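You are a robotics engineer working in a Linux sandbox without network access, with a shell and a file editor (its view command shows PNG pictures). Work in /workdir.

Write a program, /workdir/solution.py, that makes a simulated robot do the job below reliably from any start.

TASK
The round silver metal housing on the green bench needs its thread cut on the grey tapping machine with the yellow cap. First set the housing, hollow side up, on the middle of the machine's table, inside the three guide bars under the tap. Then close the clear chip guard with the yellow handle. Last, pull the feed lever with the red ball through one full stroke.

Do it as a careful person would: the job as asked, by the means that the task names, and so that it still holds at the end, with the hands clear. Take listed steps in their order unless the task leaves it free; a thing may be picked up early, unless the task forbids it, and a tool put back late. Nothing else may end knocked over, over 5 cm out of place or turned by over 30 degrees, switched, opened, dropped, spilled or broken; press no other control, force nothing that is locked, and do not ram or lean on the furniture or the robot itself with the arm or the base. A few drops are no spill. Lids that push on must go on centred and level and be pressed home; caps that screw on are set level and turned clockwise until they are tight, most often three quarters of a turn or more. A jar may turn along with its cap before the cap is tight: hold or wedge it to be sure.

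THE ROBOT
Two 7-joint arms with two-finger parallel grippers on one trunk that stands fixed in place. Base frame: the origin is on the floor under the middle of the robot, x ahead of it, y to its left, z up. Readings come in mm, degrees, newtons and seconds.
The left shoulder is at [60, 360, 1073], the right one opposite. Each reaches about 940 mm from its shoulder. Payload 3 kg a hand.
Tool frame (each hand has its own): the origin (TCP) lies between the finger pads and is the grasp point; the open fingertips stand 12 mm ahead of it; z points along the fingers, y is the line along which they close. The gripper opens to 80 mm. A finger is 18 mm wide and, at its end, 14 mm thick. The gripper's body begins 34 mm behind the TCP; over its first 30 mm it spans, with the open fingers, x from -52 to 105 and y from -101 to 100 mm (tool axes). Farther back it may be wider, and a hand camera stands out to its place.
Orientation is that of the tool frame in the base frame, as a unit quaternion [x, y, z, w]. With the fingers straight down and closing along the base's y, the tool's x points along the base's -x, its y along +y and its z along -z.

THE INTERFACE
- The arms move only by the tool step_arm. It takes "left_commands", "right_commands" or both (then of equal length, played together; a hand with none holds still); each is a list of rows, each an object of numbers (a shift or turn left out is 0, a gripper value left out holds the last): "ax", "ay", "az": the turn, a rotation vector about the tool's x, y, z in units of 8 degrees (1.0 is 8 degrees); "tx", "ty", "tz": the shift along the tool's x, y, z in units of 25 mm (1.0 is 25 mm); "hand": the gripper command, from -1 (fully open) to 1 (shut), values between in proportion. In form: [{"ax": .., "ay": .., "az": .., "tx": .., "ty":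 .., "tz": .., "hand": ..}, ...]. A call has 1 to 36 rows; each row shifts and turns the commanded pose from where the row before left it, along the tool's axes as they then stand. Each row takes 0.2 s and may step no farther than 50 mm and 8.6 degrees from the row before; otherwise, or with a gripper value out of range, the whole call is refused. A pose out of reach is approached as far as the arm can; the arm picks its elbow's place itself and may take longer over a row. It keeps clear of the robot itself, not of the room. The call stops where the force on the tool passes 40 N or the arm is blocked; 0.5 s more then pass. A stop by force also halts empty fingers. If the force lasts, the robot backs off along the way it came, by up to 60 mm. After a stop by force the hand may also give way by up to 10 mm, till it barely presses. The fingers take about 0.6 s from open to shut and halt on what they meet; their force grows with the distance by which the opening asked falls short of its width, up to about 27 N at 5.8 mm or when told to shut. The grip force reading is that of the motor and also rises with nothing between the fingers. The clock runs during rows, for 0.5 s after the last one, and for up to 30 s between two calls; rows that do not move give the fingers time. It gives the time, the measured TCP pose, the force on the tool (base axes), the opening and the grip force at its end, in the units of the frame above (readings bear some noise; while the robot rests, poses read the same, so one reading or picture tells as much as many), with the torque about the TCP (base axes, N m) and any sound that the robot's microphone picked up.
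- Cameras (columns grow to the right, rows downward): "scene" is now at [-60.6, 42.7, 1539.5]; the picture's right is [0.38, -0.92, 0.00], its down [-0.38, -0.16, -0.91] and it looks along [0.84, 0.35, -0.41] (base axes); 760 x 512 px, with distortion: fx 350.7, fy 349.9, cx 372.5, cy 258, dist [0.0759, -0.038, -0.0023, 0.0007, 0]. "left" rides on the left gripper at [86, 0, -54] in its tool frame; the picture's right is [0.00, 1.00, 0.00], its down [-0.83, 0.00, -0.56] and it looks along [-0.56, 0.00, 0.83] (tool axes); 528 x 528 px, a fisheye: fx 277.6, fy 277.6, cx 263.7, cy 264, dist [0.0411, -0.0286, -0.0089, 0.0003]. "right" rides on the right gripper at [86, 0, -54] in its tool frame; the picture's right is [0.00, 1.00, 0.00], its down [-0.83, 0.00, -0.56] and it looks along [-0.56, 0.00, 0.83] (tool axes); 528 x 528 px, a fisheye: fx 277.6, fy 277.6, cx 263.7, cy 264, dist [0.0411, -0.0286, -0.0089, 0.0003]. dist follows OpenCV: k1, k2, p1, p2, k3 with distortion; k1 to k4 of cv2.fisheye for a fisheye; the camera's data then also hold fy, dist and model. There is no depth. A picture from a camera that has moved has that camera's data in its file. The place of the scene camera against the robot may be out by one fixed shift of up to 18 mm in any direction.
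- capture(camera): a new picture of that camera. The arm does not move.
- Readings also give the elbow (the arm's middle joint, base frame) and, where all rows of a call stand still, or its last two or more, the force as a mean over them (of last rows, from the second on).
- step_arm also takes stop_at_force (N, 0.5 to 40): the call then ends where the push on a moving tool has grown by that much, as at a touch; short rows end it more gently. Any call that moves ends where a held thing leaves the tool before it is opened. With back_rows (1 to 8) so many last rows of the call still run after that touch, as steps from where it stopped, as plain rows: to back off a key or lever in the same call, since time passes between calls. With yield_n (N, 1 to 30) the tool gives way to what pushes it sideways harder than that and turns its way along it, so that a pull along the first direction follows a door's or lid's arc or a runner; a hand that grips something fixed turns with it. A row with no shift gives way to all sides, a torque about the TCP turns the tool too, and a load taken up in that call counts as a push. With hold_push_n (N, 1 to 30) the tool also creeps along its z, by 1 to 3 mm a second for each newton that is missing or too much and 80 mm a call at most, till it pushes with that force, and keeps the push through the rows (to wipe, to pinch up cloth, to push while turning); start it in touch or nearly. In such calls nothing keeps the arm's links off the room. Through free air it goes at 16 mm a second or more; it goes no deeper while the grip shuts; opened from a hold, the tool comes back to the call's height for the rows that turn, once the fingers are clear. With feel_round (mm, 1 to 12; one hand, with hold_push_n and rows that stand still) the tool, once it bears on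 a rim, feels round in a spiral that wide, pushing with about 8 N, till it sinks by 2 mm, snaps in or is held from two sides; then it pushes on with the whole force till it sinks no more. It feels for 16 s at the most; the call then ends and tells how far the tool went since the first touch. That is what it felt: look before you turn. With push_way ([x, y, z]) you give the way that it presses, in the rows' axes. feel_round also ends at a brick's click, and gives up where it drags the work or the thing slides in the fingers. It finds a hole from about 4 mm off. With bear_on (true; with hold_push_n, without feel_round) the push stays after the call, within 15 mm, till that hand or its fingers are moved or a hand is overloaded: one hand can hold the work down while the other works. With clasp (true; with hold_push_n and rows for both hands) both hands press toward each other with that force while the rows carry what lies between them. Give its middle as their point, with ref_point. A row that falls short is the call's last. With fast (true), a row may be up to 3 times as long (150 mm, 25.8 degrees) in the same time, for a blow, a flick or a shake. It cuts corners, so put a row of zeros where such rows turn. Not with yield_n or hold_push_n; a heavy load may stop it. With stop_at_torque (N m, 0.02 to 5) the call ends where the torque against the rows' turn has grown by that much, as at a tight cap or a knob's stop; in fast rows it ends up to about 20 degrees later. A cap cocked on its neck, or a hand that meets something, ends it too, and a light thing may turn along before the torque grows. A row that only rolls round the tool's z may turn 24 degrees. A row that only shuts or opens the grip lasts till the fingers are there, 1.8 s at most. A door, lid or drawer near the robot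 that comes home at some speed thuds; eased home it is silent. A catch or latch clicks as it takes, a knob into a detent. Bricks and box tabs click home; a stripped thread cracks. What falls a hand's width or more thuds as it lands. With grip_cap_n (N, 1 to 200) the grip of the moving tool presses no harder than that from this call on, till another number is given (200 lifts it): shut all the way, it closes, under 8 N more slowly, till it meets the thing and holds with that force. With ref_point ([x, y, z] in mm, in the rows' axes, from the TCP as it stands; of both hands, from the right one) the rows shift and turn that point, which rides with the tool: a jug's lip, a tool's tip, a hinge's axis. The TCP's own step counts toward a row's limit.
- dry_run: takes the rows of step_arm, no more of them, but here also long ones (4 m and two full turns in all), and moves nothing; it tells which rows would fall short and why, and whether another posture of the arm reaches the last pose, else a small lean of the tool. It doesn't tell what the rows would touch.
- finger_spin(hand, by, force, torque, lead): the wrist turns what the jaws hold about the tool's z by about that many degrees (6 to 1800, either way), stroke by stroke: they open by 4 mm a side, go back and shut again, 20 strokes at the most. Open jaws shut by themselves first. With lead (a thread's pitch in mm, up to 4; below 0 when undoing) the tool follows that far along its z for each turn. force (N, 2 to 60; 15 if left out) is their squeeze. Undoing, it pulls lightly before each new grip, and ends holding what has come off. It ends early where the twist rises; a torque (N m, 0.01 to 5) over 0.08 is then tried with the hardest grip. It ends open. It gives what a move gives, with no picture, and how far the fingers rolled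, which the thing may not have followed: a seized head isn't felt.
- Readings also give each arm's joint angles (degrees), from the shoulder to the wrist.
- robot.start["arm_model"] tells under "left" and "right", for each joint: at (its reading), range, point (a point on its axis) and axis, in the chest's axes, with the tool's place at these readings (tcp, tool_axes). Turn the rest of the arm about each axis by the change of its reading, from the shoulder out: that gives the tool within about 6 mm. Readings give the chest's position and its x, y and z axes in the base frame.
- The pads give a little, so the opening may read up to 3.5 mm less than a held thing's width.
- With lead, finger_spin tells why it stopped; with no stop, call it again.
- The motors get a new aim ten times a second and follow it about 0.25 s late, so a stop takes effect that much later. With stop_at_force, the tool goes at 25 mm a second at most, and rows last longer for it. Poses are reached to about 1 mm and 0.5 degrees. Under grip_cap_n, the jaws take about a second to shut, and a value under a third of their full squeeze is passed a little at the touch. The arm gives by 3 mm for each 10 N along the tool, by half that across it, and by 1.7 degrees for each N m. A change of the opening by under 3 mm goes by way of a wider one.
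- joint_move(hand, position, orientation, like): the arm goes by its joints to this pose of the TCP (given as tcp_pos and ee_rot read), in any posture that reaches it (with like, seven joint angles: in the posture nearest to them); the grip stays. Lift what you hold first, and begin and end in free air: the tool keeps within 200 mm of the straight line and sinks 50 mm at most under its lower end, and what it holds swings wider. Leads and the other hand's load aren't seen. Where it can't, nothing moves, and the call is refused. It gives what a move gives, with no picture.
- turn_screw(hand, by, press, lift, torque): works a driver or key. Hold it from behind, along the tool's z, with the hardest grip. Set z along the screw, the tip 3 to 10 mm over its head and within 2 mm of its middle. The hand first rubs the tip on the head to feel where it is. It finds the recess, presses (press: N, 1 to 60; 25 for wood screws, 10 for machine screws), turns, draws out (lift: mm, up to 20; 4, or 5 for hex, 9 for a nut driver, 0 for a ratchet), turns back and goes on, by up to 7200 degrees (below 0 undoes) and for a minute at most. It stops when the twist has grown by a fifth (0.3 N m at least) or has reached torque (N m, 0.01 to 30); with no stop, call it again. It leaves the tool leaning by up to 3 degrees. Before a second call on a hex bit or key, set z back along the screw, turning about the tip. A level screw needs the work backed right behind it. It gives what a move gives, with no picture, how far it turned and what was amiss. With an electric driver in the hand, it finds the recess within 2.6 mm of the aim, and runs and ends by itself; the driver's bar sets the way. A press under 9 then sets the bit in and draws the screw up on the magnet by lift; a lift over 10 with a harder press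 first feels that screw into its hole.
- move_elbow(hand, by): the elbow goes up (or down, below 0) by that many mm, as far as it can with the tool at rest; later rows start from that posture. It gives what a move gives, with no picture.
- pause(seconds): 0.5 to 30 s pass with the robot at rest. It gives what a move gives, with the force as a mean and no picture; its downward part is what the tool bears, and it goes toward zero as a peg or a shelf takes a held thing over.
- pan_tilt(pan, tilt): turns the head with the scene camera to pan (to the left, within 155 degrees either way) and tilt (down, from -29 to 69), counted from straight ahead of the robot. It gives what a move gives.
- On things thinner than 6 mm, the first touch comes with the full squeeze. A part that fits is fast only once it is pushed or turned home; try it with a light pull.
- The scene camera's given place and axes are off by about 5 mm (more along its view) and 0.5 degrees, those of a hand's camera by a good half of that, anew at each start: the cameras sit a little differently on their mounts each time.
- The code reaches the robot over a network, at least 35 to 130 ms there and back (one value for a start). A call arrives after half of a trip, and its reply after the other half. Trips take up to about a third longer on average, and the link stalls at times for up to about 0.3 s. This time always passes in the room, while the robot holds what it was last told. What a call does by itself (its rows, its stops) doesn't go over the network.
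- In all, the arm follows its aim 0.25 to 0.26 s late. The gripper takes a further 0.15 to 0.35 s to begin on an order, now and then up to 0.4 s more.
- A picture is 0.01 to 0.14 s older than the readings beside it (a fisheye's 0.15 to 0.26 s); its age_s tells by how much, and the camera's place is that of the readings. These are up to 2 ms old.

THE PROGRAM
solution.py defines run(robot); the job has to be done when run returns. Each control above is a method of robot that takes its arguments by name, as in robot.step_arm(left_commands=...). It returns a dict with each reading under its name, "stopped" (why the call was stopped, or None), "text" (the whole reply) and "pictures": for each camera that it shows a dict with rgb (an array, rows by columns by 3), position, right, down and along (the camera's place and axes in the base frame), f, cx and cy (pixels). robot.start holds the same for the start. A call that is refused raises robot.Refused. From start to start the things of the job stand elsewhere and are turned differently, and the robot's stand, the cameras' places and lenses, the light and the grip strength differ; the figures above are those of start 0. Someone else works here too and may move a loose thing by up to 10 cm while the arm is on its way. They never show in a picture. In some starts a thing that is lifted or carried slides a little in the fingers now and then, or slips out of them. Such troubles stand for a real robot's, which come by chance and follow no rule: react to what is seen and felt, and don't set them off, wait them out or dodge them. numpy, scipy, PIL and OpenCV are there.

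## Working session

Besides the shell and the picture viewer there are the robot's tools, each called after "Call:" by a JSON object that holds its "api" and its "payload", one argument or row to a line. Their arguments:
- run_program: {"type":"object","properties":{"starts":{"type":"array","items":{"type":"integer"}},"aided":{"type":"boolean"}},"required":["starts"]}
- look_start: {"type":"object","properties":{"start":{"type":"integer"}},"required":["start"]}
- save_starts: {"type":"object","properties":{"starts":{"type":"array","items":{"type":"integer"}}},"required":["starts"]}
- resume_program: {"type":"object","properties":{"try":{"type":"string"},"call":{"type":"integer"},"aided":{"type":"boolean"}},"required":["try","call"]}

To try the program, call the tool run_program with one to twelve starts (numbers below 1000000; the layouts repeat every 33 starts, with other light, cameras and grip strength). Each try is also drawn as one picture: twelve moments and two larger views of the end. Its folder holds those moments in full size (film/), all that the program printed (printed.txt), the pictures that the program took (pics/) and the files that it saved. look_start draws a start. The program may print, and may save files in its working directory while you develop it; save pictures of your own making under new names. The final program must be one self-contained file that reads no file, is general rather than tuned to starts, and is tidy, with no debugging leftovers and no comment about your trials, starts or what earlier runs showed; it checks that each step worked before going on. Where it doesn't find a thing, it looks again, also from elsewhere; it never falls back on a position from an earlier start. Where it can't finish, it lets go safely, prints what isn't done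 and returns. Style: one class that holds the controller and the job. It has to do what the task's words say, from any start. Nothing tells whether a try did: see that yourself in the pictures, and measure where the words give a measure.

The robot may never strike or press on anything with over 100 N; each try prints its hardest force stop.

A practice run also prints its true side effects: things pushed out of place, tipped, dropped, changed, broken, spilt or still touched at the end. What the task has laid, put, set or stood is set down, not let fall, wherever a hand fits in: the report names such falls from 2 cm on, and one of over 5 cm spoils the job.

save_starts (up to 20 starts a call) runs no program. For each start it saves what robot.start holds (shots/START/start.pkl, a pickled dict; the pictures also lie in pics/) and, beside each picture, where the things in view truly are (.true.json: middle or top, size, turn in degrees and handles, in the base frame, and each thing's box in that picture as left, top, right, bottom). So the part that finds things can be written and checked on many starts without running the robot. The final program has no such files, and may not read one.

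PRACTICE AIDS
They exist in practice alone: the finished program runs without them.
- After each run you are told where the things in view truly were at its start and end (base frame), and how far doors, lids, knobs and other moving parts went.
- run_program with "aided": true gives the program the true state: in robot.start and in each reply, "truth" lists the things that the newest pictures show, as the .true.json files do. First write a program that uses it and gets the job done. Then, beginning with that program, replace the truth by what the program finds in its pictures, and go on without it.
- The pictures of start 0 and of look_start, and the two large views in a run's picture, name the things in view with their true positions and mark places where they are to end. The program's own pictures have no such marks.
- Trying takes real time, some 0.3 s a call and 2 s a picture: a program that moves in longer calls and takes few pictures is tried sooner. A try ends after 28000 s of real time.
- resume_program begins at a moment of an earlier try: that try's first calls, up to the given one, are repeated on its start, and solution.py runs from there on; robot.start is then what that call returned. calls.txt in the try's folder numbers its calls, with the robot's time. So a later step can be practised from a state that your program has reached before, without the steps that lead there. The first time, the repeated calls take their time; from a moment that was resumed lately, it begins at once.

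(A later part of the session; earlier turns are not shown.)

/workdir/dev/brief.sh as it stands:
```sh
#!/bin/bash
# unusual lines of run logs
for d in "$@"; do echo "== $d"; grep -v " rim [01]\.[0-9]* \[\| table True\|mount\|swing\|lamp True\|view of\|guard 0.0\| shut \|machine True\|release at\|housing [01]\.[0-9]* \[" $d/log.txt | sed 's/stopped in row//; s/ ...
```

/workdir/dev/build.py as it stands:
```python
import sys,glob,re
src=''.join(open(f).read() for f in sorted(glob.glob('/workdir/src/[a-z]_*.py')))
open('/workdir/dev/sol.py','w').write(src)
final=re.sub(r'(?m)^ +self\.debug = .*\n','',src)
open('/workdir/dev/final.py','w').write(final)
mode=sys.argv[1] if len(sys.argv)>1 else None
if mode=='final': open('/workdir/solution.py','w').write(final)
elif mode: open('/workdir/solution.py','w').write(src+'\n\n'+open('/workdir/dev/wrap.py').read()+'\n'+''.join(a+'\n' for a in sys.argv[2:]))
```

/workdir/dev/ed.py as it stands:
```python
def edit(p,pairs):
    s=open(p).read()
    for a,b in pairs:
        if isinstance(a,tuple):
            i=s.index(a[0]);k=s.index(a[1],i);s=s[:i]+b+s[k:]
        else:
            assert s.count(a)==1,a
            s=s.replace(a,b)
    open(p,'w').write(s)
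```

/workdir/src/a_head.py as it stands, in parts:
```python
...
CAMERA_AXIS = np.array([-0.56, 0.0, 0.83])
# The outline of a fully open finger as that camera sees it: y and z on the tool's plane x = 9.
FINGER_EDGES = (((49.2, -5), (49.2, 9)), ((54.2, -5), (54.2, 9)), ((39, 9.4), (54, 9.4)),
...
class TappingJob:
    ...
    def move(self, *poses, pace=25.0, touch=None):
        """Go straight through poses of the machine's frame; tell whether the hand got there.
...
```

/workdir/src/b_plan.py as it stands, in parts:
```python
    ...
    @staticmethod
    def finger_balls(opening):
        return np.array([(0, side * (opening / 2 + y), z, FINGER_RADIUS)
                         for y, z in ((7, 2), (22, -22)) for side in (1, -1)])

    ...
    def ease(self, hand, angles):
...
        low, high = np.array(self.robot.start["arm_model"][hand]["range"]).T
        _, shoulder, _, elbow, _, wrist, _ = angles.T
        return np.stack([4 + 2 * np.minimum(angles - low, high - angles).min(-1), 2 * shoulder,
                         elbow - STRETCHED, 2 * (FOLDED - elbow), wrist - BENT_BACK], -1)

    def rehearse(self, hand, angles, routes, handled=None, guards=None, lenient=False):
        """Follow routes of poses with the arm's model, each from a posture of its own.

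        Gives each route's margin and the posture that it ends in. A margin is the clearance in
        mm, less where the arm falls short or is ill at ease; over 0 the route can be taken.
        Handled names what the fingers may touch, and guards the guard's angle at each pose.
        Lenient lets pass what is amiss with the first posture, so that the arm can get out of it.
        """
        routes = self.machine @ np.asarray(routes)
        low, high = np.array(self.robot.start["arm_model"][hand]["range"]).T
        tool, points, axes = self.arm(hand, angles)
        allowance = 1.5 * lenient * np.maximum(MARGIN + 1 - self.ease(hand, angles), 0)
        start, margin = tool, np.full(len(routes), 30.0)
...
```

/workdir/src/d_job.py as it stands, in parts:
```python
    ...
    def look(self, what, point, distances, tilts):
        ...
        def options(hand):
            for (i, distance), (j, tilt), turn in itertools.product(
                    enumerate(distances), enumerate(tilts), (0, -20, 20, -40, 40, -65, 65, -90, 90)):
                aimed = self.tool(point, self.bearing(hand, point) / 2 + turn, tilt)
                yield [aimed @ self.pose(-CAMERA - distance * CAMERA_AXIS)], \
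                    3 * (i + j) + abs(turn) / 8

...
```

Call:
{"api": "run_program", "payload": {
  "starts": [212,213,214,215,216,217,220,222,223,224],
  "aided": true
}}

```text
start 212: the program ran to its end; ended at 237 s after 114 calls; force stops 0; side effects: none; picture: runs/029_start212/film.png
truly, at the start (base frame, mm): bare bearing housing middle [565.0, 44.0, 820.0], turned -37.0 degrees; tapping machine table top [875.0, 50.0, 835.0], turned 180.0 degrees; tapping machine chip guard middle [756.0, 50.0, 1083.0], turned to 100.0 degrees (shut 0.0, open 100.0); tapping machine feed lever middle [876.0, -20.0, 1227.0], turned to -0.0 degrees (shut 0.0, open 100.0)
truly, at the end (base frame, mm): bare bearing housing middle [876.0, 50.0, 855.0], turned -56.0 degrees; tapping machine chip guard middle [805.0, 50.0, 1006.0], turned to -0.0 degrees (shut 0.0, open 100.0); tapping machine feed lever middle [876.0, -20.0, 1227.0], turned to -0.0 degrees (shut 0.0, open 100.0); varnish oven temp dial middle [732.0, 535.0, 1178.0], turned to 0.0 degrees (shut 0.0, open 270.0)
truly, parts that move: tapping machine chip guard turns from 0 (shut) to 100 (open) degrees: 100 at the start, -0 to 100 on the way, -0 at the end; tapping machine feed lever turns from 0 (shut) to 100 (open) degrees: -0 at the start, -0 to 89.6 on the way, -0 at the end; varnish oven temp dial turns from 0 (shut) to 270 (open) degrees: 0 at the start, 0 to 0 on the way, 0 at the end; tapping machine power switch turns from 0 (shut) to 90 (open) degrees: 90 at the start, 90 to 90 on the way, 90 at the end; tapping machine quill slides from 0 (shut) to 85 (open) mm: -0 at the start, -0 to 75.1 on the way, 0 at the end; tapping machine tap turns from 0 (shut) to 360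 (open) degrees: 0 at the start, 0 to 139611 on the way, 139611 at the end; blow-off cabinet power switch turns from 0 (shut) to 90 (open) degrees: 0 at the start, 0 to 0 on the way, 0 at the end
The housing is on the table, the guard is shut and the lever was pulled.

start 213: the program ran to its end; ended at 241 s after 116 calls; force stops 0; side effects: none; picture: runs/029_start213/film.png
truly, at the start (base frame, mm): bare bearing housing middle [672.0, -394.0, 820.0], turned 112.0 degrees; tapping machine table top [875.0, -150.0, 835.0], turned -180.0 degrees; tapping machine chip guard middle [756.0, -150.0, 1083.0], turned to 100.0 degrees (shut 0.0, open 100.0); tapping machine feed lever middle [876.0, -220.0, 1227.0], turned to -0.0 degrees (shut 0.0, open 100.0)
truly, at the end (base frame, mm): bare bearing housing middle [875.0, -150.0, 855.0], turned 132.0 degrees; tapping machine table top [875.0, -150.0, 835.0], turned -180.0 degrees; tapping machine chip guard middle [805.0, -150.0, 1006.0], turned to -0.0 degrees (shut 0.0, open 100.0); tapping machine feed lever middle [876.0, -220.0, 1227.0], turned to -0.0 degrees (shut 0.0, open 100.0); varnish oven temp dial middle [732.0, 335.0, 1178.0], turned to 0.0 degrees (shut 0.0, open 270.0)
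truly, parts that move: tapping machine chip guard turns from 0 (shut) to 100 (open) degrees: 100 at the start, -0 to 100 on the way, -0 at the end; tapping machine feed lever turns from 0 (shut) to 100 (open) degrees: -0 at the start, -0 to 89.7 on the way, -0 at the end; varnish oven temp dial turns from 0 (shut) to 270 (open) degrees: 0 at the start, 0 to 0 on the way, 0 at the end; tapping machine quill slides from 0 (shut) to 85 (open) mm: -0 at the start, -0 to 75.2 on the way, 0 at the end; tapping machine power switch turns from 0 (shut) to 90 (open) degrees: 90 at the start, 90 to 90 on the way, 90 at the end; tapping machine tap turns from 0 (shut) to 360 (open) degrees: 0 at the start, 0 to 142332 on the way, 142332 at the end; blow-off cabinet power switch turns from 0 (shut) to 90 (open) degrees: 0 at the start, 0 to 0 on the way, 0 at the end; blow-off cabinet door turns from 0 (shut) to 105 (open) degrees: 0 at the start, 0 to 0 on the way, 0 at the end
The housing is on the table, the guard is shut and the lever was pulled.

start 214: the program ran to its end; ended at 242 s after 121 calls; force stops 0; side effects: none; picture: runs/029_start214/film.png
truly, at the start (base frame, mm): bare bearing housing middle [687.0, -309.0, 820.0], turned 177.0 degrees; tapping machine table top [925.0, -100.0, 835.0], turned -180.0 degrees; tapping machine chip guard middle [806.0, -100.0, 1083.0], turned to 100.0 degrees (shut 0.0, open 100.0); tapping machine feed lever middle [926.0, -170.0, 1227.0], turned to -0.0 degrees (shut 0.0, open 100.0)
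truly, at the end (base frame, mm): bare bearing housing middle [925.0, -100.0, 855.0], turned -164.0 degrees; tapping machine table top [925.0, -100.0, 835.0], turned -180.0 degrees; tapping machine chip guard middle [855.0, -100.0, 1006.0], turned to -0.0 degrees (shut 0.0, open 100.0); tapping machine feed lever middle [926.0, -170.0, 1227.0], turned to -0.0 degrees (shut 0.0, open 100.0)
truly, parts that move: tapping machine chip guard turns from 0 (shut) to 100 (open) degrees: 100 at the start, -0 to 100 on the way, -0 at the end; tapping machine feed lever turns from 0 (shut) to 100 (open) degrees: -0 at the start, -0 to 89.7 on the way, -0 at the end; tapping machine quill slides from 0 (shut) to 85 (open) mm: -0 at the start, -0 to 75.1 on the way, 0 at the end; tapping machine power switch turns from 0 (shut) to 90 (open) degrees: 90 at the start, 90 to 90 on the way, 90 at the end; tapping machine tap turns from 0 (shut) to 360 (open) degrees: 0 at the start, 0 to 142754 on the way, 142754 at the end; blow-off cabinet power switch turns from 0 (shut) to 90 (open) degrees: 0 at the start, 0 to 0 on the way, 0 at the end; blow-off cabinet door turns from 0 (shut) to 105 (open) degrees: 0 at the start, 0 to 0 on the way, 0 at the end; varnish oven temp dial turns from 0 (shut) to 270 (open) degrees: 0 at the start, 0 to 0 on the way, 0 at the end
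The housing is on the table, the guard is shut and the lever was pulled.

start 215: the program ran to its end; ended at 232 s after 116 calls; force stops 0; side effects: none; picture: runs/029_start215/film.png
truly, at the start (base frame, mm): bare bearing housing middle [681.0, 101.0, 820.0], turned -88.0 degrees; tapping machine table top [875.0, 100.0, 835.0], turned 180.0 degrees; tapping machine chip guard middle [756.0, 100.0, 1083.0], turned to 100.0 degrees (shut 0.0, open 100.0); tapping machine feed lever middle [876.0, 30.0, 1227.0], turned to -0.0 degrees (shut 0.0, open 100.0)
truly, at the end (base frame, mm): bare bearing housing middle [877.0, 101.0, 855.0], turned -92.0 degrees; tapping machine table top [875.0, 100.0, 835.0], turned 180.0 degrees; tapping machine chip guard middle [805.0, 100.0, 1006.0], turned to -0.0 degrees (shut 0.0, open 100.0); tapping machine feed lever middle [876.0, 30.0, 1227.0], turned to -0.0 degrees (shut 0.0, open 100.0)
truly, parts that move: tapping machine chip guard turns from 0 (shut) to 100 (open) degrees: 100 at the start, -0 to 100 on the way, -0 at the end; tapping machine feed lever turns from 0 (shut) to 100 (open) degrees: -0 at the start, -0 to 89.7 on the way, -0 at the end; tapping machine power switch turns from 0 (shut) to 90 (open) degrees: 90 at the start, 90 to 90 on the way, 90 at the end; tapping machine quill slides from 0 (shut) to 85 (open) mm: -0 at the start, -0 to 75.1 on the way, 0 at the end; tapping machine tap turns from 0 (shut) to 360 (open) degrees: 0 at the start, 0 to 149494 on the way, 149494 at the end; blow-off cabinet power switch turns from 0 (shut) to 90 (open) degrees: 0 at the start, 0 to 0 on the way, 0 at the end
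The housing is on the table, the guard is shut and the lever was pulled.

start 216: the program ran to its end; ended at 241 s after 116 calls; force stops 0; side effects: none; picture: runs/029_start216/film.png
truly, at the start (base frame, mm): bare bearing housing middle [537.0, -176.0, 820.0], turned 13.0 degrees; tapping machine table top [875.0, 150.0, 835.0], turned -180.0 degrees; tapping machine chip guard middle [756.0, 150.0, 1083.0], turned to 100.0 degrees (shut 0.0, open 100.0); tapping machine feed lever middle [876.0, 80.0, 1227.0], turned to -0.0 degrees (shut 0.0, open 100.0); blow-off cabinet power switch middle [752.0, -355.0, 1138.0], turned to 0.0 degrees (shut 0.0, open 90.0)
truly, at the end (base frame, mm): bare bearing housing middle [875.0, 150.0, 855.0], turned -60.0 degrees; tapping machine chip guard middle [805.0, 150.0, 1006.0], turned to -0.0 degrees (shut 0.0, open 100.0); tapping machine feed lever middle [876.0, 80.0, 1227.0], turned to -0.0 degrees (shut 0.0, open 100.0)
truly, parts that move: tapping machine chip guard turns from 0 (shut) to 100 (open) degrees: 100 at the start, -0 to 100 on the way, -0 at the end; tapping machine feed lever turns from 0 (shut) to 100 (open) degrees: -0 at the start, -0 to 89.7 on the way, -0 at the end; blow-off cabinet power switch turns from 0 (shut) to 90 (open) degrees: 0 at the start, 0 to 0 on the way, 0 at the end; tapping machine power switch turns from 0 (shut) to 90 (open) degrees: 90 at the start, 90 to 90 on the way, 90 at the end; tapping machine quill slides from 0 (shut) to 85 (open) mm: -0 at the start, -0 to 75.1 on the way, 0 at the end; tapping machine tap turns from 0 (shut) to 360 (open) degrees: 0 at the start, 0 to 143414 on the way, 143414 at the end; blow-off cabinet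 door turns from 0 (shut) to 105 (open) degrees: 0 at the start, 0 to 0 on the way, 0 at the end; varnish oven temp dial turns from 0 (shut) to 270 (open) degrees: 0 at the start, 0 to 0 on the way, 0 at the end
The housing is on the table, the guard is shut and the lever was pulled.

start 217: the program ran to its end; ended at 245 s after 114 calls; force stops 0; side effects: none; picture: runs/029_start217/film.png
truly, at the start (base frame, mm): bare bearing housing middle [668.0, 123.0, 820.0], turned -176.0 degrees; tapping machine table top [925.0, 100.0, 835.0], turned 180.0 degrees; tapping machine chip guard middle [806.0, 100.0, 1083.0], turned to 100.0 degrees (shut 0.0, open 100.0); tapping machine feed lever middle [926.0, 30.0, 1227.0], turned to -0.0 degrees (shut 0.0, open 100.0)
truly, at the end (base frame, mm): bare bearing housing middle [926.0, 101.0, 855.0], turned -136.0 degrees; tapping machine chip guard middle [855.0, 100.0, 1006.0], turned to -0.0 degrees (shut 0.0, open 100.0); tapping machine feed lever middle [926.0, 30.0, 1227.0], turned to -0.0 degrees (shut 0.0, open 100.0)
truly, parts that move: tapping machine chip guard turns from 0 (shut) to 100 (open) degrees: 100 at the start, -0 to 100 on the way, -0 at the end; tapping machine feed lever turns from 0 (shut) to 100 (open) degrees: -0 at the start, -0 to 89.8 on the way, -0 at the end; tapping machine power switch turns from 0 (shut) to 90 (open) degrees: 90 at the start, 90 to 90 on the way, 90 at the end; tapping machine quill slides from 0 (shut) to 85 (open) mm: -0 at the start, -0 to 75.2 on the way, 0 at the end; tapping machine tap turns from 0 (shut) to 360 (open) degrees: 0 at the start, 0 to 155003 on the way, 155003 at the end; blow-off cabinet power switch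 turns from 0 (shut) to 90 (open) degrees: 0 at the start, 0 to 0 on the way, 0 at the end; varnish oven temp dial turns from 0 (shut) to 270 (open) degrees: 0 at the start, 0 to 0 on the way, 0 at the end
The housing is on the table, the guard is shut and the lever was pulled.

start 220: the program ran to its end; ended at 269 s after 138 calls; force stops 0; side effects: none; picture: runs/029_start220/film.png
truly, at the start (base frame, mm): bare bearing housing middle [644.0, -94.0, 820.0], turned 37.0 degrees; tapping machine table top [875.0, 50.0, 835.0], turned 180.0 degrees; tapping machine chip guard middle [756.0, 50.0, 1083.0], turned to 100.0 degrees (shut 0.0, open 100.0); tapping machine feed lever middle [876.0, -20.0, 1227.0], turned to -0.0 degrees (shut 0.0, open 100.0)
truly, at the end (base frame, mm): bare bearing housing middle [875.0, 50.0, 855.0], turned 93.0 degrees; tapping machine chip guard middle [805.0, 50.0, 1006.0], turned to -0.0 degrees (shut 0.0, open 100.0); tapping machine feed lever middle [876.0, -20.0, 1227.0], turned to -0.0 degrees (shut 0.0, open 100.0); varnish oven temp dial middle [732.0, 535.0, 1178.0], turned to 0.0 degrees (shut 0.0, open 270.0)
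truly, parts that move: tapping machine chip guard turns from 0 (shut) to 100 (open) degrees: 100 at the start, -0 to 100 on the way, -0 at the end; tapping machine feed lever turns from 0 (shut) to 100 (open) degrees: -0 at the start, -0 to 89.7 on the way, -0 at the end; varnish oven temp dial turns from 0 (shut) to 270 (open) degrees: 0 at the start, 0 to 0 on the way, 0 at the end; tapping machine power switch turns from 0 (shut) to 90 (open) degrees: 90 at the start, 90 to 90 on the way, 90 at the end; tapping machine quill slides from 0 (shut) to 85 (open) mm: -0 at the start, -0 to 75.1 on the way, 0 at the end; tapping machine tap turns from 0 (shut) to 360 (open) degrees: 0 at the start, 0 to 142270 on the way, 142270 at the end; blow-off cabinet power switch turns from 0 (shut) to 90 (open) degrees: 0 at the start, 0 to 0 on the way, 0 at the end
The housing is on the table, the guard is shut and the lever was pulled.

start 222: the program ran to its end; ended at 234 s after 111 calls; force stops 0; side effects: none; picture: runs/029_start222/film.png
truly, at the start (base frame, mm): bare bearing housing middle [541.0, -298.0, 820.0], turned 133.0 degrees; tapping machine table top [875.0, -150.0, 835.0], turned 180.0 degrees; tapping machine chip guard middle [756.0, -150.0, 1083.0], turned to 100.0 degrees (shut 0.0, open 100.0); tapping machine feed lever middle [876.0, -220.0, 1227.0], turned to -0.0 degrees (shut 0.0, open 100.0)
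truly, at the end (base frame, mm): bare bearing housing middle [875.0, -150.0, 855.0], turned 136.0 degrees; tapping machine table top [875.0, -150.0, 835.0], turned 180.0 degrees; tapping machine chip guard middle [805.0, -150.0, 1006.0], turned to -0.0 degrees (shut 0.0, open 100.0); tapping machine feed lever middle [876.0, -220.0, 1227.0], turned to -0.0 degrees (shut 0.0, open 100.0); varnish oven temp dial middle [732.0, 335.0, 1178.0], turned to 0.0 degrees (shut 0.0, open 270.0)
truly, parts that move: tapping machine chip guard turns from 0 (shut) to 100 (open) degrees: 100 at the start, -0 to 100 on the way, -0 at the end; tapping machine feed lever turns from 0 (shut) to 100 (open) degrees: -0 at the start, -0 to 89.7 on the way, -0 at the end; varnish oven temp dial turns from 0 (shut) to 270 (open) degrees: 0 at the start, 0 to 0 on the way, 0 at the end; tapping machine quill slides from 0 (shut) to 85 (open) mm: -0 at the start, -0 to 75.1 on the way, 0 at the end; tapping machine power switch turns from 0 (shut) to 90 (open) degrees: 90 at the start, 90 to 90 on the way, 90 at the end; tapping machine tap turns from 0 (shut) to 360 (open) degrees: 0 at the start, 0 to 140174 on the way, 140174 at the end; blow-off cabinet power switch turns from 0 (shut) to 90 (open) degrees: 0 at the start, 0 to 0 on the way, 0 at the end
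The housing is on the table, the guard is shut and the lever was pulled.

start 223: the program ran to its end; ended at 299 s after 153 calls; force stops 0; side effects: none; picture: runs/029_start223/film.png
truly, at the start (base frame, mm): bare bearing housing middle [860.0, -225.0, 820.0], turned 32.0 degrees; tapping machine table top [937.0, -442.0, 835.0], turned 135.0 degrees; tapping machine chip guard middle [853.0, -358.0, 1083.0], turned to 100.0 degrees (shut 0.0, open 100.0); tapping machine feed lever middle [889.0, -492.0, 1227.0], turned to -0.0 degrees (shut 0.0, open 100.0)
truly, at the end (base frame, mm): bare bearing housing middle [938.0, -442.0, 855.0], turned 47.0 degrees; tapping machine table top [937.0, -442.0, 835.0], turned 135.0 degrees; tapping machine chip guard middle [887.0, -393.0, 1006.0], turned to -0.0 degrees (shut 0.0, open 100.0); tapping machine feed lever middle [889.0, -492.0, 1227.0], turned to -0.0 degrees (shut 0.0, open 100.0); blow-off cabinet power switch middle [493.0, -712.0, 1138.0], turned to 0.0 degrees (shut 0.0, open 90.0)
truly, parts that move: tapping machine chip guard turns from 0 (shut) to 100 (open) degrees: 100 at the start, -0 to 100 on the way, -0 at the end; tapping machine feed lever turns from 0 (shut) to 100 (open) degrees: -0 at the start, -0 to 89.7 on the way, -0 at the end; blow-off cabinet power switch turns from 0 (shut) to 90 (open) degrees: 0 at the start, 0 to 0 on the way, 0 at the end; tapping machine quill slides from 0 (shut) to 85 (open) mm: -0 at the start, -0 to 75.2 on the way, 0 at the end; tapping machine tap turns from 0 (shut) to 360 (open) degrees: 0 at the start, 0 to 149504 on the way, 149504 at the end; tapping machine power switch turns from 0 (shut) to 90 (open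) degrees: 90 at the start, 90 to 90 on the way, 90 at the end
The housing is on the table, the guard is shut and the lever was pulled.

start 224: the program ran to its end; ended at 261 s after 134 calls; force stops 0; side effects: none; picture: runs/029_start224/film.png
truly, at the start (base frame, mm): bare bearing housing middle [685.0, 9.0, 820.0], turned -140.0 degrees; tapping machine table top [875.0, 250.0, 835.0], turned 180.0 degrees; tapping machine chip guard middle [757.0, 250.0, 1083.0], turned to 100.0 degrees (shut 0.0, open 100.0); tapping machine feed lever middle [876.0, 180.0, 1227.0], turned to -0.0 degrees (shut 0.0, open 100.0)
truly, at the end (base frame, mm): bare bearing housing middle [875.0, 250.0, 855.0], turned -137.0 degrees; tapping machine chip guard middle [805.0, 250.0, 1006.0], turned to -0.0 degrees (shut 0.0, open 100.0); tapping machine feed lever middle [876.0, 180.0, 1227.0], turned to -0.0 degrees (shut 0.0, open 100.0)
truly, parts that move: tapping machine chip guard turns from 0 (shut) to 100 (open) degrees: 100 at the start, -0 to 100 on the way, -0 at the end; tapping machine feed lever turns from 0 (shut) to 100 (open) degrees: -0 at the start, -0 to 89.6 on the way, -0 at the end; tapping machine power switch turns from 0 (shut) to 90 (open) degrees: 90 at the start, 90 to 90 on the way, 90 at the end; tapping machine quill slides from 0 (shut) to 85 (open) mm: -0 at the start, -0 to 75.1 on the way, 0 at the end; tapping machine tap turns from 0 (shut) to 360 (open) degrees: 0 at the start, 0 to 143064 on the way, 143064 at the end; blow-off cabinet power switch turns from 0 (shut) to 90 (open) degrees: 0 at the start, 0 to 0 on the way, 0 at the end; blow-off cabinet door turns from 0 (shut) to 105 (open) degrees: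 0 at the start, 0 to 0 on the way, 0 at the end; varnish oven temp dial turns from 0 (shut) to 270 (open) degrees: 0 at the start, 0 to 0 on the way, 0 at the end
The housing is on the table, the guard is shut and the lever was pulled.
```

```bash
cd /workdir
grep -H "tight\|unclear\|move failed\|REFUSED\|Traceback\|dq [1-9][0-9]\|left the tool" runs/029_*/log.txt | sed 's#runs/029_start##; s#/log.txt##' | cut -c1-130 | head -12; for s in 220 223 224; do bash dev/brief.sh runs/029_start$s | grep -v "guard\|lever\|stroke\|END" | head -10; done; echo; sed -n '/ shut [1-9]/,/BEGIN the housing left l9.13/p' runs/028_start199/log.txt | head -8 | cut -c1-150
```

```text
== runs/029_start220
 13 BEGIN the housing left l8/13 hd -66>-66 tilt 41 dq 4 t 41.7
 30   STOP  12  F (([199.8, 128.4,  14.7]), ([-0.8,  0.2, -2.7]))
 37 BEGIN the housing left l9/11 hd -18>-21 tilt 41 dq 1 t 82.7
 57   STOP  10  F (([89.5, 48.8, 35.5]), ([ 0.2,  0. , -2.2]))
 64 BEGIN the housing on the table left l25/6 hd 4>4 tilt 62 dq 1 t 126.9
 91   STOP  20  F (([107.3,   0.4, 157.9]), ([ 0.5, -0.1,  1. ]))
== runs/029_start223
 13 BEGIN the housing right r9/12 hd 27>17 tilt 41 dq 1 t 40.0
 26   STOP  3  F (([ 232. , -141.7,   15.6]), ([ 1.2,  2.3, -0.1]))
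 33 BEGIN the housing right r9/12 hd 26>17 tilt 41 dq 1 t 70.9
 49   STOP  3  F (([ 184.3, -112.5,   49.4]), ([ 0.9, -1.3, -0.2]))
 55 BEGIN the housing right r9/14 hd 10>17 tilt 41 dq 0 t 107.4
 75   STOP  15  F (([ 89.6, -43.5,  35.6]), ([ 0. ,  0.3, -2.3]))
 82 BEGIN the housing on the table right r16/0 hd -0>-0 tilt 56 dq 1 t 154.4
106   STOP  24  F (([106.6,   1.4, 158.6]), ([ 0. , -0.3,  0.4]))
106    heard: thud
== runs/029_start224
 13 BEGIN the housing left l9/15 hd 27>15 tilt 41 dq 1 t 39.4
 26   STOP  3  F  (([210.9, 200.5,  17. ]), ([-0.5,  0.5,  0. ]))
 33 BEGIN the housing left l9/15 hd 41>15 tilt 41 dq 0 t 69.6
 53   STOP  11  F (([105.8, -43.3,  35.5]), ([-0.4, -1.1, -1.4]))
 60 BEGIN the housing on the table left l16/0 hd -2>-2 tilt 56 dq 0 t 119.7
 87   STOP  19  F (([107. ,  -0.3, 158.2]), ([-0.2,  0.8, -0.1]))

 22   shut 3.6 at [284.6 214.    1.8] trueH [251. 178.   5.] lug 94 tilt 0
 25   p06 rim 1.21 [250.9 180.2  18.8] lean 0.3 err [-0.2  0.2 -0.2] tilt 1 tcp [284.2 215.2  16.2] w 3.6
 26   STOP stopped in row 12 (left hand): the held thing left the tool; (array([202.4, 171.7,  39.3]), array([ 0.6, -0.2,  0.8]))
 27   release at [202.4 171.7  39.3] trueH [181. 129.   5.] lug 104 tilt 0
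 30   p07 housing 1.22 [181.  129.5   5. ] lean 0.0 err [-0.4 -0.3 -0. ] tilt 0 lugs 103.0 104 coils [ 180 -260   48 -260]
 32 BEGIN the housing left l9/13 hd -42>-14 tilt 41 q [ -40.   76.   73.  114. -116.   37. -130.] dq 0 t 74.7
 41   shut 8.0 at [215.1 166.3   0.3] trueH [179. 132.   5.] lug 100 tilt 0
 44   p10 rim 1.04 [178.6 133.3  16. ] lean 0.7 err [-0.7 -0.5  0. ] tilt 1 tcp [215.1 166.5  11.9] w 8.0
```

```bash
cd /workdir/dev && cat > /tmp/e6.py <<'EOF'
from ed import edit
edit('/workdir/src/b_plan.py', [
('''        """How far postures are from a joint's end, an elbow over the shoulder, a stretched or
        folded arm, and a wrist that is bent back."""
''', '''        """How far postures are from each thing that makes the arm awkward to move.

        These are a joint's end, the elbow over the shoulder, a stretched or a folded arm, and a
        wrist that is bent back.
        """
'''),
("or is ill at ease;", "or is awkward to move;"),
("""    def finger_balls(opening):
""", '''    def finger_balls(opening):
        """Balls that cover the fingers at an opening: x, y, z in the tool frame, and radius."""
'''),
])
edit('/workdir/src/d_job.py', [
("""            for (i, distance), (j, tilt), turn in itertools.product(
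                    enumerate(distances), enumerate(tilts), (0, -20, 20, -40, 40, -65, 65, -90, 90)):
""", """            for (i, distance), (j, tilt), turn in itertools.product(
                    enumerate(distances), enumerate(tilts), VIEW_TURNS):
"""),
])
edit('/workdir/src/a_head.py', [
("# The outline of a fully open finger", "VIEW_TURNS = (0, -20, 20, -40, 40, -65, 65, -90, 90)  # headings from which to look at a thing\n# The outline of a fully open finger"),
])
EOF
PYTHONPATH=/workdir/dev python3 /tmp/e6.py && python3 build.py final && cd .. && awk 'length>100{print FILENAME": "FNR": "length}' solution.py; grep -n "debug\|open(\|truth\|pickle\|TODO\|start [0-9]\|trial run" solution.py; python3 -m pyflakes solution.py 2>&1 | head; python3 - <<'EOF'
import ast,re
s=open('/workdir/solution.py').read();t=ast.parse(s)
names=[n.targets[0].id for n in t.body if isinstance(n,ast.Assign)]+[f.name for c in t.body if isinstance(c,ast.ClassDef) for f in c.body if isinstance(f,ast.FunctionDef)]
print('unused:',[n for n in names if len(re.findall(r'\b'+n+r'\b',s))<2], len(s.splitlines()),'lines')
EOF
grep -n "print(" solution.py; grep -c "class " solution.py; cp solution.py dev/final_v3.py
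```

```text
python3.13: No module named pyflakes
unused: ['__init__'] 1380 lines
1361:            print(f"The hand stays where it is: {trouble}.")
1373:            print("The housing is on the table, the guard is shut and the lever was pulled.")
1375:            print(f"Not done: {', '.join(name for _, name in steps)} ({trouble}).")
2
```

Call:
{"api": "run_program", "payload": {
  "starts": [30,31,32,330,332,337,353,357,358,359]
}}

```text
start 30: the program ran to its end; ended at 242 s after 114 calls; force stops 0; side effects: none; picture: runs/030_start30/film.png
truly, at the start (base frame, mm): bare bearing housing middle [538.0, -21.0, 820.0], turned -48.0 degrees; tapping machine table top [875.0, -150.0, 835.0], turned -180.0 degrees; tapping machine chip guard middle [756.0, -150.0, 1083.0], turned to 100.0 degrees (shut 0.0, open 100.0); tapping machine feed lever middle [876.0, -220.0, 1227.0], turned to -0.0 degrees (shut 0.0, open 100.0)
truly, at the end (base frame, mm): bare bearing housing middle [875.0, -150.0, 855.0], turned -3.0 degrees; tapping machine table top [875.0, -150.0, 835.0], turned -180.0 degrees; tapping machine chip guard middle [805.0, -150.0, 1006.0], turned to -0.0 degrees (shut 0.0, open 100.0); tapping machine feed lever middle [876.0, -220.0, 1227.0], turned to -0.0 degrees (shut 0.0, open 100.0); varnish oven temp dial middle [732.0, 335.0, 1178.0], turned to 0.0 degrees (shut 0.0, open 270.0)
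truly, parts that move: tapping machine chip guard turns from 0 (shut) to 100 (open) degrees: 100 at the start, -0 to 100 on the way, -0 at the end; tapping machine feed lever turns from 0 (shut) to 100 (open) degrees: -0 at the start, -0 to 89.7 on the way, -0 at the end; varnish oven temp dial turns from 0 (shut) to 270 (open) degrees: 0 at the start, 0 to 0 on the way, 0 at the end; tapping machine quill slides from 0 (shut) to 85 (open) mm: -0 at the start, -0 to 75.1 on the way, 0 at the end; tapping machine power switch turns from 0 (shut) to 90 (open) degrees: 90 at the start, 90 to 90 on the way, 90 at the end; tapping machine tap turns from 0 (shut) to 360 (open) degrees: 0 at the start, 0 to 152069 on the way, 152069 at the end; blow-off cabinet power switch turns from 0 (shut) to 90 (open) degrees: 0 at the start, 0 to 0 on the way, 0 at the end
The housing is on the table, the guard is shut and the lever was pulled.

start 31: the program ran to its end; ended at 277 s after 119 calls; force stops 0; side effects: none; picture: runs/030_start31/film.png
truly, at the start (base frame, mm): bare bearing housing middle [602.0, 133.0, 820.0], turned -44.0 degrees; tapping machine table top [925.0, 50.0, 835.0], turned 180.0 degrees; tapping machine chip guard middle [806.0, 50.0, 1083.0], turned to 100.0 degrees (shut 0.0, open 100.0); tapping machine feed lever middle [926.0, -20.0, 1227.0], turned to -0.0 degrees (shut 0.0, open 100.0)
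truly, at the end (base frame, mm): bare bearing housing middle [925.0, 50.0, 855.0], turned -11.0 degrees; tapping machine table top [925.0, 50.0, 835.0], turned 180.0 degrees; tapping machine chip guard middle [855.0, 50.0, 1006.0], turned to -0.0 degrees (shut 0.0, open 100.0); tapping machine feed lever middle [926.0, -20.0, 1227.0], turned to -0.0 degrees (shut 0.0, open 100.0)
truly, parts that move: tapping machine chip guard turns from 0 (shut) to 100 (open) degrees: 100 at the start, -0 to 100 on the way, -0 at the end; tapping machine feed lever turns from 0 (shut) to 100 (open) degrees: -0 at the start, -0 to 89.7 on the way, -0 at the end; tapping machine power switch turns from 0 (shut) to 90 (open) degrees: 90 at the start, 90 to 90 on the way, 90 at the end; tapping machine quill slides from 0 (shut) to 85 (open) mm: -0 at the start, -0 to 75.2 on the way, 0 at the end; tapping machine tap turns from 0 (shut) to 360 (open) degrees: 0 at the start, 0 to 208271 on the way, 208271 at the end; blow-off cabinet power switch turns from 0 (shut) to 90 (open) degrees: 0 at the start, 0 to 0 on the way, 0 at the end; varnish oven temp dial turns from 0 (shut) to 270 (open) degrees: 0 at the start, 0 to 0 on the way, 0 at the end
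The housing is on the table, the guard is shut and the lever was pulled.

start 32: the program ran to its end; ended at 244 s after 114 calls; force stops 0; side effects: none; picture: runs/030_start32/film.png
truly, at the start (base frame, mm): bare bearing housing middle [602.0, -290.0, 820.0], turned -49.0 degrees; tapping machine table top [875.0, -50.0, 835.0], turned -180.0 degrees; tapping machine chip guard middle [756.0, -50.0, 1083.0], turned to 100.0 degrees (shut 0.0, open 100.0); tapping machine feed lever middle [876.0, -120.0, 1227.0], turned to -0.0 degrees (shut 0.0, open 100.0)
truly, at the end (base frame, mm): bare bearing housing middle [876.0, -50.0, 855.0], turned 1.0 degrees; tapping machine table top [875.0, -50.0, 835.0], turned -180.0 degrees; tapping machine chip guard middle [805.0, -50.0, 1006.0], turned to -0.0 degrees (shut 0.0, open 100.0); tapping machine feed lever middle [876.0, -120.0, 1227.0], turned to -0.0 degrees (shut 0.0, open 100.0); varnish oven temp dial middle [732.0, 435.0, 1178.0], turned to 0.0 degrees (shut 0.0, open 270.0)
truly, parts that move: tapping machine chip guard turns from 0 (shut) to 100 (open) degrees: 100 at the start, -0 to 100 on the way, -0 at the end; tapping machine feed lever turns from 0 (shut) to 100 (open) degrees: -0 at the start, -0 to 89.6 on the way, -0 at the end; varnish oven temp dial turns from 0 (shut) to 270 (open) degrees: 0 at the start, 0 to 0 on the way, 0 at the end; tapping machine quill slides from 0 (shut) to 85 (open) mm: -0 at the start, -0 to 75.1 on the way, 0 at the end; tapping machine power switch turns from 0 (shut) to 90 (open) degrees: 90 at the start, 90 to 90 on the way, 90 at the end; tapping machine tap turns from 0 (shut) to 360 (open) degrees: 0 at the start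, 0 to 153812 on the way, 153812 at the end; blow-off cabinet power switch turns from 0 (shut) to 90 (open) degrees: 0 at the start, 0 to 0 on the way, 0 at the end; blow-off cabinet door turns from 0 (shut) to 105 (open) degrees: 0 at the start, 0 to 0 on the way, 0 at the end
The housing is on the table, the guard is shut and the lever was pulled.

start 330: the program ran to its end; ended at 282 s after 119 calls; force stops 0; side effects: none; picture: runs/030_start330/film.png
truly, at the start (base frame, mm): bare bearing housing middle [767.0, 63.0, 820.0], turned -4.0 degrees; tapping machine table top [866.0, 442.0, 835.0], turned -135.0 degrees; tapping machine chip guard middle [782.0, 358.0, 1083.0], turned to 100.0 degrees (shut 0.0, open 100.0); tapping machine feed lever middle [916.0, 394.0, 1227.0], turned to -0.0 degrees (shut 0.0, open 100.0)
truly, at the end (base frame, mm): bare bearing housing middle [867.0, 444.0, 855.0], turned -3.0 degrees; tapping machine chip guard middle [817.0, 393.0, 1006.0], turned to -0.0 degrees (shut 0.0, open 100.0); tapping machine feed lever middle [916.0, 394.0, 1227.0], turned to -0.0 degrees (shut 0.0, open 100.0); varnish oven temp dial middle [422.0, 684.0, 1178.0], turned to 0.0 degrees (shut 0.0, open 270.0)
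truly, parts that move: tapping machine chip guard turns from 0 (shut) to 100 (open) degrees: 100 at the start, -0 to 100 on the way, -0 at the end; tapping machine feed lever turns from 0 (shut) to 100 (open) degrees: -0 at the start, -0 to 89.7 on the way, -0 at the end; varnish oven temp dial turns from 0 (shut) to 270 (open) degrees: 0 at the start, 0 to 0 on the way, 0 at the end; tapping machine power switch turns from 0 (shut) to 90 (open) degrees: 90 at the start, 90 to 90 on the way, 90 at the end; tapping machine quill slides from 0 (shut) to 85 (open) mm: -0 at the start, -0 to 75.1 on the way, 0 at the end; tapping machine tap turns from 0 (shut) to 360 (open) degrees: 0 at the start, 0 to 147706 on the way, 147706 at the end; blow-off cabinet power switch turns from 0 (shut) to 90 (open) degrees: 0 at the start, 0 to 0 on the way, 0 at the end
The housing is on the table, the guard is shut and the lever was pulled.

start 332: the program ran to its end; ended at 338 s after 119 calls; force stops 0; side effects: none; picture: runs/030_start332/film.png
truly, at the start (base frame, mm): bare bearing housing middle [384.0, -472.0, 820.0], turned 174.0 degrees; tapping machine table top [619.0, -619.0, 835.0], turned 135.0 degrees; tapping machine chip guard middle [535.0, -535.0, 1083.0], turned to 100.0 degrees (shut 0.0, open 100.0); tapping machine feed lever middle [570.0, -669.0, 1227.0], turned to -0.0 degrees (shut 0.0, open 100.0)
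truly, at the end (base frame, mm): bare bearing housing middle [620.0, -618.0, 855.0], turned -84.0 degrees; tapping machine table top [619.0, -619.0, 835.0], turned 135.0 degrees; tapping machine chip guard middle [569.0, -569.0, 1006.0], turned to -0.0 degrees (shut 0.0, open 100.0); tapping machine feed lever middle [570.0, -669.0, 1227.0], turned to -0.0 degrees (shut 0.0, open 100.0); tapping machine power switch middle [704.0, -473.0, 1107.0], turned to 90.0 degrees (shut 0.0, open 90.0)
truly, parts that move: tapping machine chip guard turns from 0 (shut) to 100 (open) degrees: 100 at the start, -0 to 100 on the way, -0 at the end; tapping machine feed lever turns from 0 (shut) to 100 (open) degrees: -0 at the start, -0 to 89.7 on the way, -0 at the end; tapping machine power switch turns from 0 (shut) to 90 (open) degrees: 90 at the start, 90 to 90 on the way, 90 at the end; tapping machine quill slides from 0 (shut) to 85 (open) mm: -0 at the start, -0 to 75.1 on the way, 0 at the end; tapping machine tap turns from 0 (shut) to 360 (open) degrees: 0 at the start, 0 to 149917 on the way, 149917 at the end; varnish oven temp dial turns from 0 (shut) to 270 (open) degrees: 0 at the start, 0 to 0 on the way, 0 at the end
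The housing is on the table, the guard is shut and the lever was pulled.

start 337: the program ran to its end; ended at 253 s after 117 calls; force stops 0; side effects: none; picture: runs/030_start337/film.png
truly, at the start (base frame, mm): bare bearing housing middle [588.0, -302.0, 820.0], turned -101.0 degrees; tapping machine table top [925.0, -200.0, 835.0], turned -180.0 degrees; tapping machine chip guard middle [806.0, -200.0, 1083.0], turned to 100.0 degrees (shut 0.0, open 100.0); tapping machine feed lever middle [926.0, -270.0, 1227.0], turned to -0.0 degrees (shut 0.0, open 100.0)
truly, at the end (base frame, mm): bare bearing housing middle [925.0, -199.0, 855.0], turned -134.0 degrees; tapping machine table top [925.0, -200.0, 835.0], turned -180.0 degrees; tapping machine chip guard middle [855.0, -200.0, 1006.0], turned to -0.0 degrees (shut 0.0, open 100.0); tapping machine feed lever middle [926.0, -270.0, 1227.0], turned to -0.0 degrees (shut 0.0, open 100.0)
truly, parts that move: tapping machine chip guard turns from 0 (shut) to 100 (open) degrees: 100 at the start, -0 to 100 on the way, -0 at the end; tapping machine feed lever turns from 0 (shut) to 100 (open) degrees: -0 at the start, -0 to 89.8 on the way, -0 at the end; tapping machine quill slides from 0 (shut) to 85 (open) mm: -0 at the start, -0 to 75.2 on the way, 0 at the end; tapping machine power switch turns from 0 (shut) to 90 (open) degrees: 90 at the start, 90 to 90 on the way, 90 at the end; tapping machine tap turns from 0 (shut) to 360 (open) degrees: 0 at the start, 0 to 152217 on the way, 152217 at the end; varnish oven temp dial turns from 0 (shut) to 270 (open) degrees: 0 at the start, 0 to 0 on the way, 0 at the end; blow-off cabinet power switch turns from 0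 (shut) to 90 (open) degrees: 0 at the start, 0 to 0 on the way, 0 at the end
The housing is on the table, the guard is shut and the lever was pulled.

start 353: the program ran to its end; ended at 323 s after 124 calls; force stops 0; side effects: none; picture: runs/030_start353/film.png
truly, at the start (base frame, mm): bare bearing housing middle [613.0, -343.0, 820.0], turned 118.0 degrees; tapping machine table top [875.0, -50.0, 835.0], turned -180.0 degrees; tapping machine chip guard middle [756.0, -50.0, 1083.0], turned to 100.0 degrees (shut 0.0, open 100.0); tapping machine feed lever middle [876.0, -120.0, 1227.0], turned to -0.0 degrees (shut 0.0, open 100.0)
truly, at the end (base frame, mm): bare bearing housing middle [875.0, -52.0, 855.0], turned 119.0 degrees; tapping machine table top [875.0, -50.0, 835.0], turned -180.0 degrees; tapping machine chip guard middle [805.0, -50.0, 1006.0], turned to -0.0 degrees (shut 0.0, open 100.0); tapping machine feed lever middle [876.0, -120.0, 1227.0], turned to -0.0 degrees (shut 0.0, open 100.0); varnish oven temp dial middle [732.0, 435.0, 1178.0], turned to 0.0 degrees (shut 0.0, open 270.0)
truly, parts that move: tapping machine chip guard turns from 0 (shut) to 100 (open) degrees: 100 at the start, -0 to 100 on the way, -0 at the end; tapping machine feed lever turns from 0 (shut) to 100 (open) degrees: -0 at the start, -0 to 89.6 on the way, -0 at the end; varnish oven temp dial turns from 0 (shut) to 270 (open) degrees: 0 at the start, 0 to 0 on the way, 0 at the end; tapping machine quill slides from 0 (shut) to 85 (open) mm: -0 at the start, -0 to 75.1 on the way, 0 at the end; tapping machine power switch turns from 0 (shut) to 90 (open) degrees: 90 at the start, 90 to 90 on the way, 90 at the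 end; tapping machine tap turns from 0 (shut) to 360 (open) degrees: 0 at the start, 0 to 152940 on the way, 152940 at the end; blow-off cabinet power switch turns from 0 (shut) to 90 (open) degrees: 0 at the start, 0 to 0 on the way, 0 at the end; blow-off cabinet door turns from 0 (shut) to 105 (open) degrees: 0 at the start, 0 to 0 on the way, 0 at the end
The housing is on the table, the guard is shut and the lever was pulled.

start 357: the program ran to its end; ended at 233 s after 116 calls; force stops 0; side effects: none; picture: runs/030_start357/film.png
truly, at the start (base frame, mm): bare bearing housing middle [660.0, -174.0, 820.0], turned 62.0 degrees; tapping machine table top [925.0, -100.0, 835.0], turned -180.0 degrees; tapping machine chip guard middle [806.0, -100.0, 1083.0], turned to 100.0 degrees (shut 0.0, open 100.0); tapping machine feed lever middle [926.0, -170.0, 1227.0], turned to -0.0 degrees (shut 0.0, open 100.0)
truly, at the end (base frame, mm): bare bearing housing middle [925.0, -100.0, 855.0], turned 67.0 degrees; tapping machine table top [925.0, -100.0, 835.0], turned -180.0 degrees; tapping machine chip guard middle [855.0, -100.0, 1006.0], turned to -0.0 degrees (shut 0.0, open 100.0); tapping machine feed lever middle [926.0, -170.0, 1227.0], turned to -0.0 degrees (shut 0.0, open 100.0)
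truly, parts that move: tapping machine chip guard turns from 0 (shut) to 100 (open) degrees: 100 at the start, -0 to 100 on the way, -0 at the end; tapping machine feed lever turns from 0 (shut) to 100 (open) degrees: -0 at the start, -0 to 89.7 on the way, -0 at the end; tapping machine quill slides from 0 (shut) to 85 (open) mm: -0 at the start, -0 to 75.2 on the way, 0 at the end; tapping machine power switch turns from 0 (shut) to 90 (open) degrees: 90 at the start, 90 to 90 on the way, 90 at the end; tapping machine tap turns from 0 (shut) to 360 (open) degrees: 0 at the start, 0 to 149385 on the way, 149385 at the end; blow-off cabinet power switch turns from 0 (shut) to 90 (open) degrees: 0 at the start, 0 to 0 on the way, 0 at the end; varnish oven temp dial turns from 0 (shut) to 270 (open) degrees: 0 at the start, 0 to 0 on the way, 0 at the end
The housing is on the table, the guard is shut and the lever was pulled.

start 358: the program ran to its end; ended at 240 s after 116 calls; force stops 0; side effects: none; picture: runs/030_start358/film.png
truly, at the start (base frame, mm): bare bearing housing middle [677.0, 102.0, 820.0], turned -31.0 degrees; tapping machine table top [875.0, 100.0, 835.0], turned 180.0 degrees; tapping machine chip guard middle [756.0, 100.0, 1083.0], turned to 100.0 degrees (shut 0.0, open 100.0); tapping machine feed lever middle [876.0, 30.0, 1227.0], turned to -0.0 degrees (shut 0.0, open 100.0)
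truly, at the end (base frame, mm): bare bearing housing middle [876.0, 100.0, 855.0], turned -62.0 degrees; tapping machine chip guard middle [805.0, 100.0, 1006.0], turned to -0.0 degrees (shut 0.0, open 100.0); tapping machine feed lever middle [876.0, 30.0, 1227.0], turned to -0.0 degrees (shut 0.0, open 100.0)
truly, parts that move: tapping machine chip guard turns from 0 (shut) to 100 (open) degrees: 100 at the start, -0 to 100 on the way, -0 at the end; tapping machine feed lever turns from 0 (shut) to 100 (open) degrees: -0 at the start, -0 to 89.7 on the way, -0 at the end; tapping machine power switch turns from 0 (shut) to 90 (open) degrees: 90 at the start, 90 to 90 on the way, 90 at the end; tapping machine quill slides from 0 (shut) to 85 (open) mm: -0 at the start, -0 to 75.1 on the way, 0 at the end; tapping machine tap turns from 0 (shut) to 360 (open) degrees: 0 at the start, 0 to 148746 on the way, 148746 at the end; blow-off cabinet power switch turns from 0 (shut) to 90 (open) degrees: 0 at the start, 0 to 0 on the way, 0 at the end; varnish oven temp dial turns from 0 (shut) to 270 (open) degrees: 0 at the start, 0 to 0 on the way, 0 at the end
The housing is on the table, the guard is shut and the lever was pulled.

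start 359: the program ran to its end; ended at 261 s after 123 calls; force stops 0; side effects: none; picture: runs/030_start359/film.png
truly, at the start (base frame, mm): bare bearing housing middle [593.0, -58.0, 820.0], turned 31.0 degrees; tapping machine table top [925.0, 100.0, 835.0], turned 180.0 degrees; tapping machine chip guard middle [806.0, 100.0, 1083.0], turned to 100.0 degrees (shut 0.0, open 100.0); tapping machine feed lever middle [926.0, 30.0, 1227.0], turned to -0.0 degrees (shut 0.0, open 100.0)
truly, at the end (base frame, mm): bare bearing housing middle [925.0, 99.0, 855.0], turned 3.0 degrees; tapping machine chip guard middle [855.0, 100.0, 1006.0], turned to -0.0 degrees (shut 0.0, open 100.0); tapping machine feed lever middle [926.0, 30.0, 1227.0], turned to -0.0 degrees (shut 0.0, open 100.0)
truly, parts that move: tapping machine chip guard turns from 0 (shut) to 100 (open) degrees: 100 at the start, -0 to 100 on the way, -0 at the end; tapping machine feed lever turns from 0 (shut) to 100 (open) degrees: -0 at the start, -0 to 89.7 on the way, -0 at the end; tapping machine power switch turns from 0 (shut) to 90 (open) degrees: 90 at the start, 90 to 90 on the way, 90 at the end; tapping machine quill slides from 0 (shut) to 85 (open) mm: -0 at the start, -0 to 75.1 on the way, 0 at the end; tapping machine tap turns from 0 (shut) to 360 (open) degrees: 0 at the start, 0 to 149164 on the way, 149164 at the end; blow-off cabinet power switch turns from 0 (shut) to 90 (open) degrees: 0 at the start, 0 to 0 on the way, 0 at the end; blow-off cabinet door turns from 0 (shut) to 105 (open) degrees: 0 at the start, 0 to 0 on the way, 0 at the end; varnish oven temp dial turns from 0 (shut) to 270 (open) degrees: 0 at the start, 0 to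 0 on the way, 0 at the end
The housing is on the table, the guard is shut and the lever was pulled.
```

```bash
cd /workdir; cmp solution.py runs/030_start30/solution.py && echo same; for d in runs/030_*; do echo "$d calls $(wc -l < $d/calls.txt) pics $(ls $d/pics/*.png | wc -l) swings $(grep -c joint_move $d/calls.txt) $(grep -v 'step_arm$\|pause$\|capture$\|joint_move$' $d/calls.txt | head -3 | tr '\n' ';') $(cat $d/printed.txt | head -2 | cut -c1-60)"; done; python3 - <<'EOF'
import cv2,glob,numpy as np
ims=[]
for d in sorted(glob.glob('/workdir/runs/030_*')):
    f=cv2.imread(d+'/film.png');im=f[600:1000,150:550].copy()
    last=cv2.imread(sorted(glob.glob(d+'/pics/*.png'))[-1])
    a=cv2.resize(im,(300,300));b=cv2.resize(last[130:400,60:470],(300,198))
    cv2.putText(a,d.split('start')[1],(4,22),0,.8,(0,255,255),2);ims.append(np.vstack([a,b]))
cv2.imwrite('/workdir/dev/v.png',np.vstack([np.hstack(ims[:5]),np.hstack(ims[5:])]))
EOF
```

```text
same
runs/030_start30 calls 114 pics 21 swings 4  The housing is on the table, the guard is shut and the lever
runs/030_start31 calls 119 pics 21 swings 6  The housing is on the table, the guard is shut and the lever
runs/030_start32 calls 114 pics 21 swings 4  The housing is on the table, the guard is shut and the lever
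runs/030_start330 calls 119 pics 21 swings 6  The housing is on the table, the guard is shut and the lever
runs/030_start332 calls 119 pics 20 swings 10  The housing is on the table, the guard is shut and the lever
runs/030_start337 calls 117 pics 21 swings 4  The housing is on the table, the guard is shut and the lever
runs/030_start353 calls 124 pics 24 swings 4  The housing is on the table, the guard is shut and the lever
runs/030_start357 calls 116 pics 21 swings 4  The housing is on the table, the guard is shut and the lever
runs/030_start358 calls 116 pics 21 swings 4  The housing is on the table, the guard is shut and the lever
runs/030_start359 calls 123 pics 23 swings 4  The housing is on the table, the guard is shut and the lever
```

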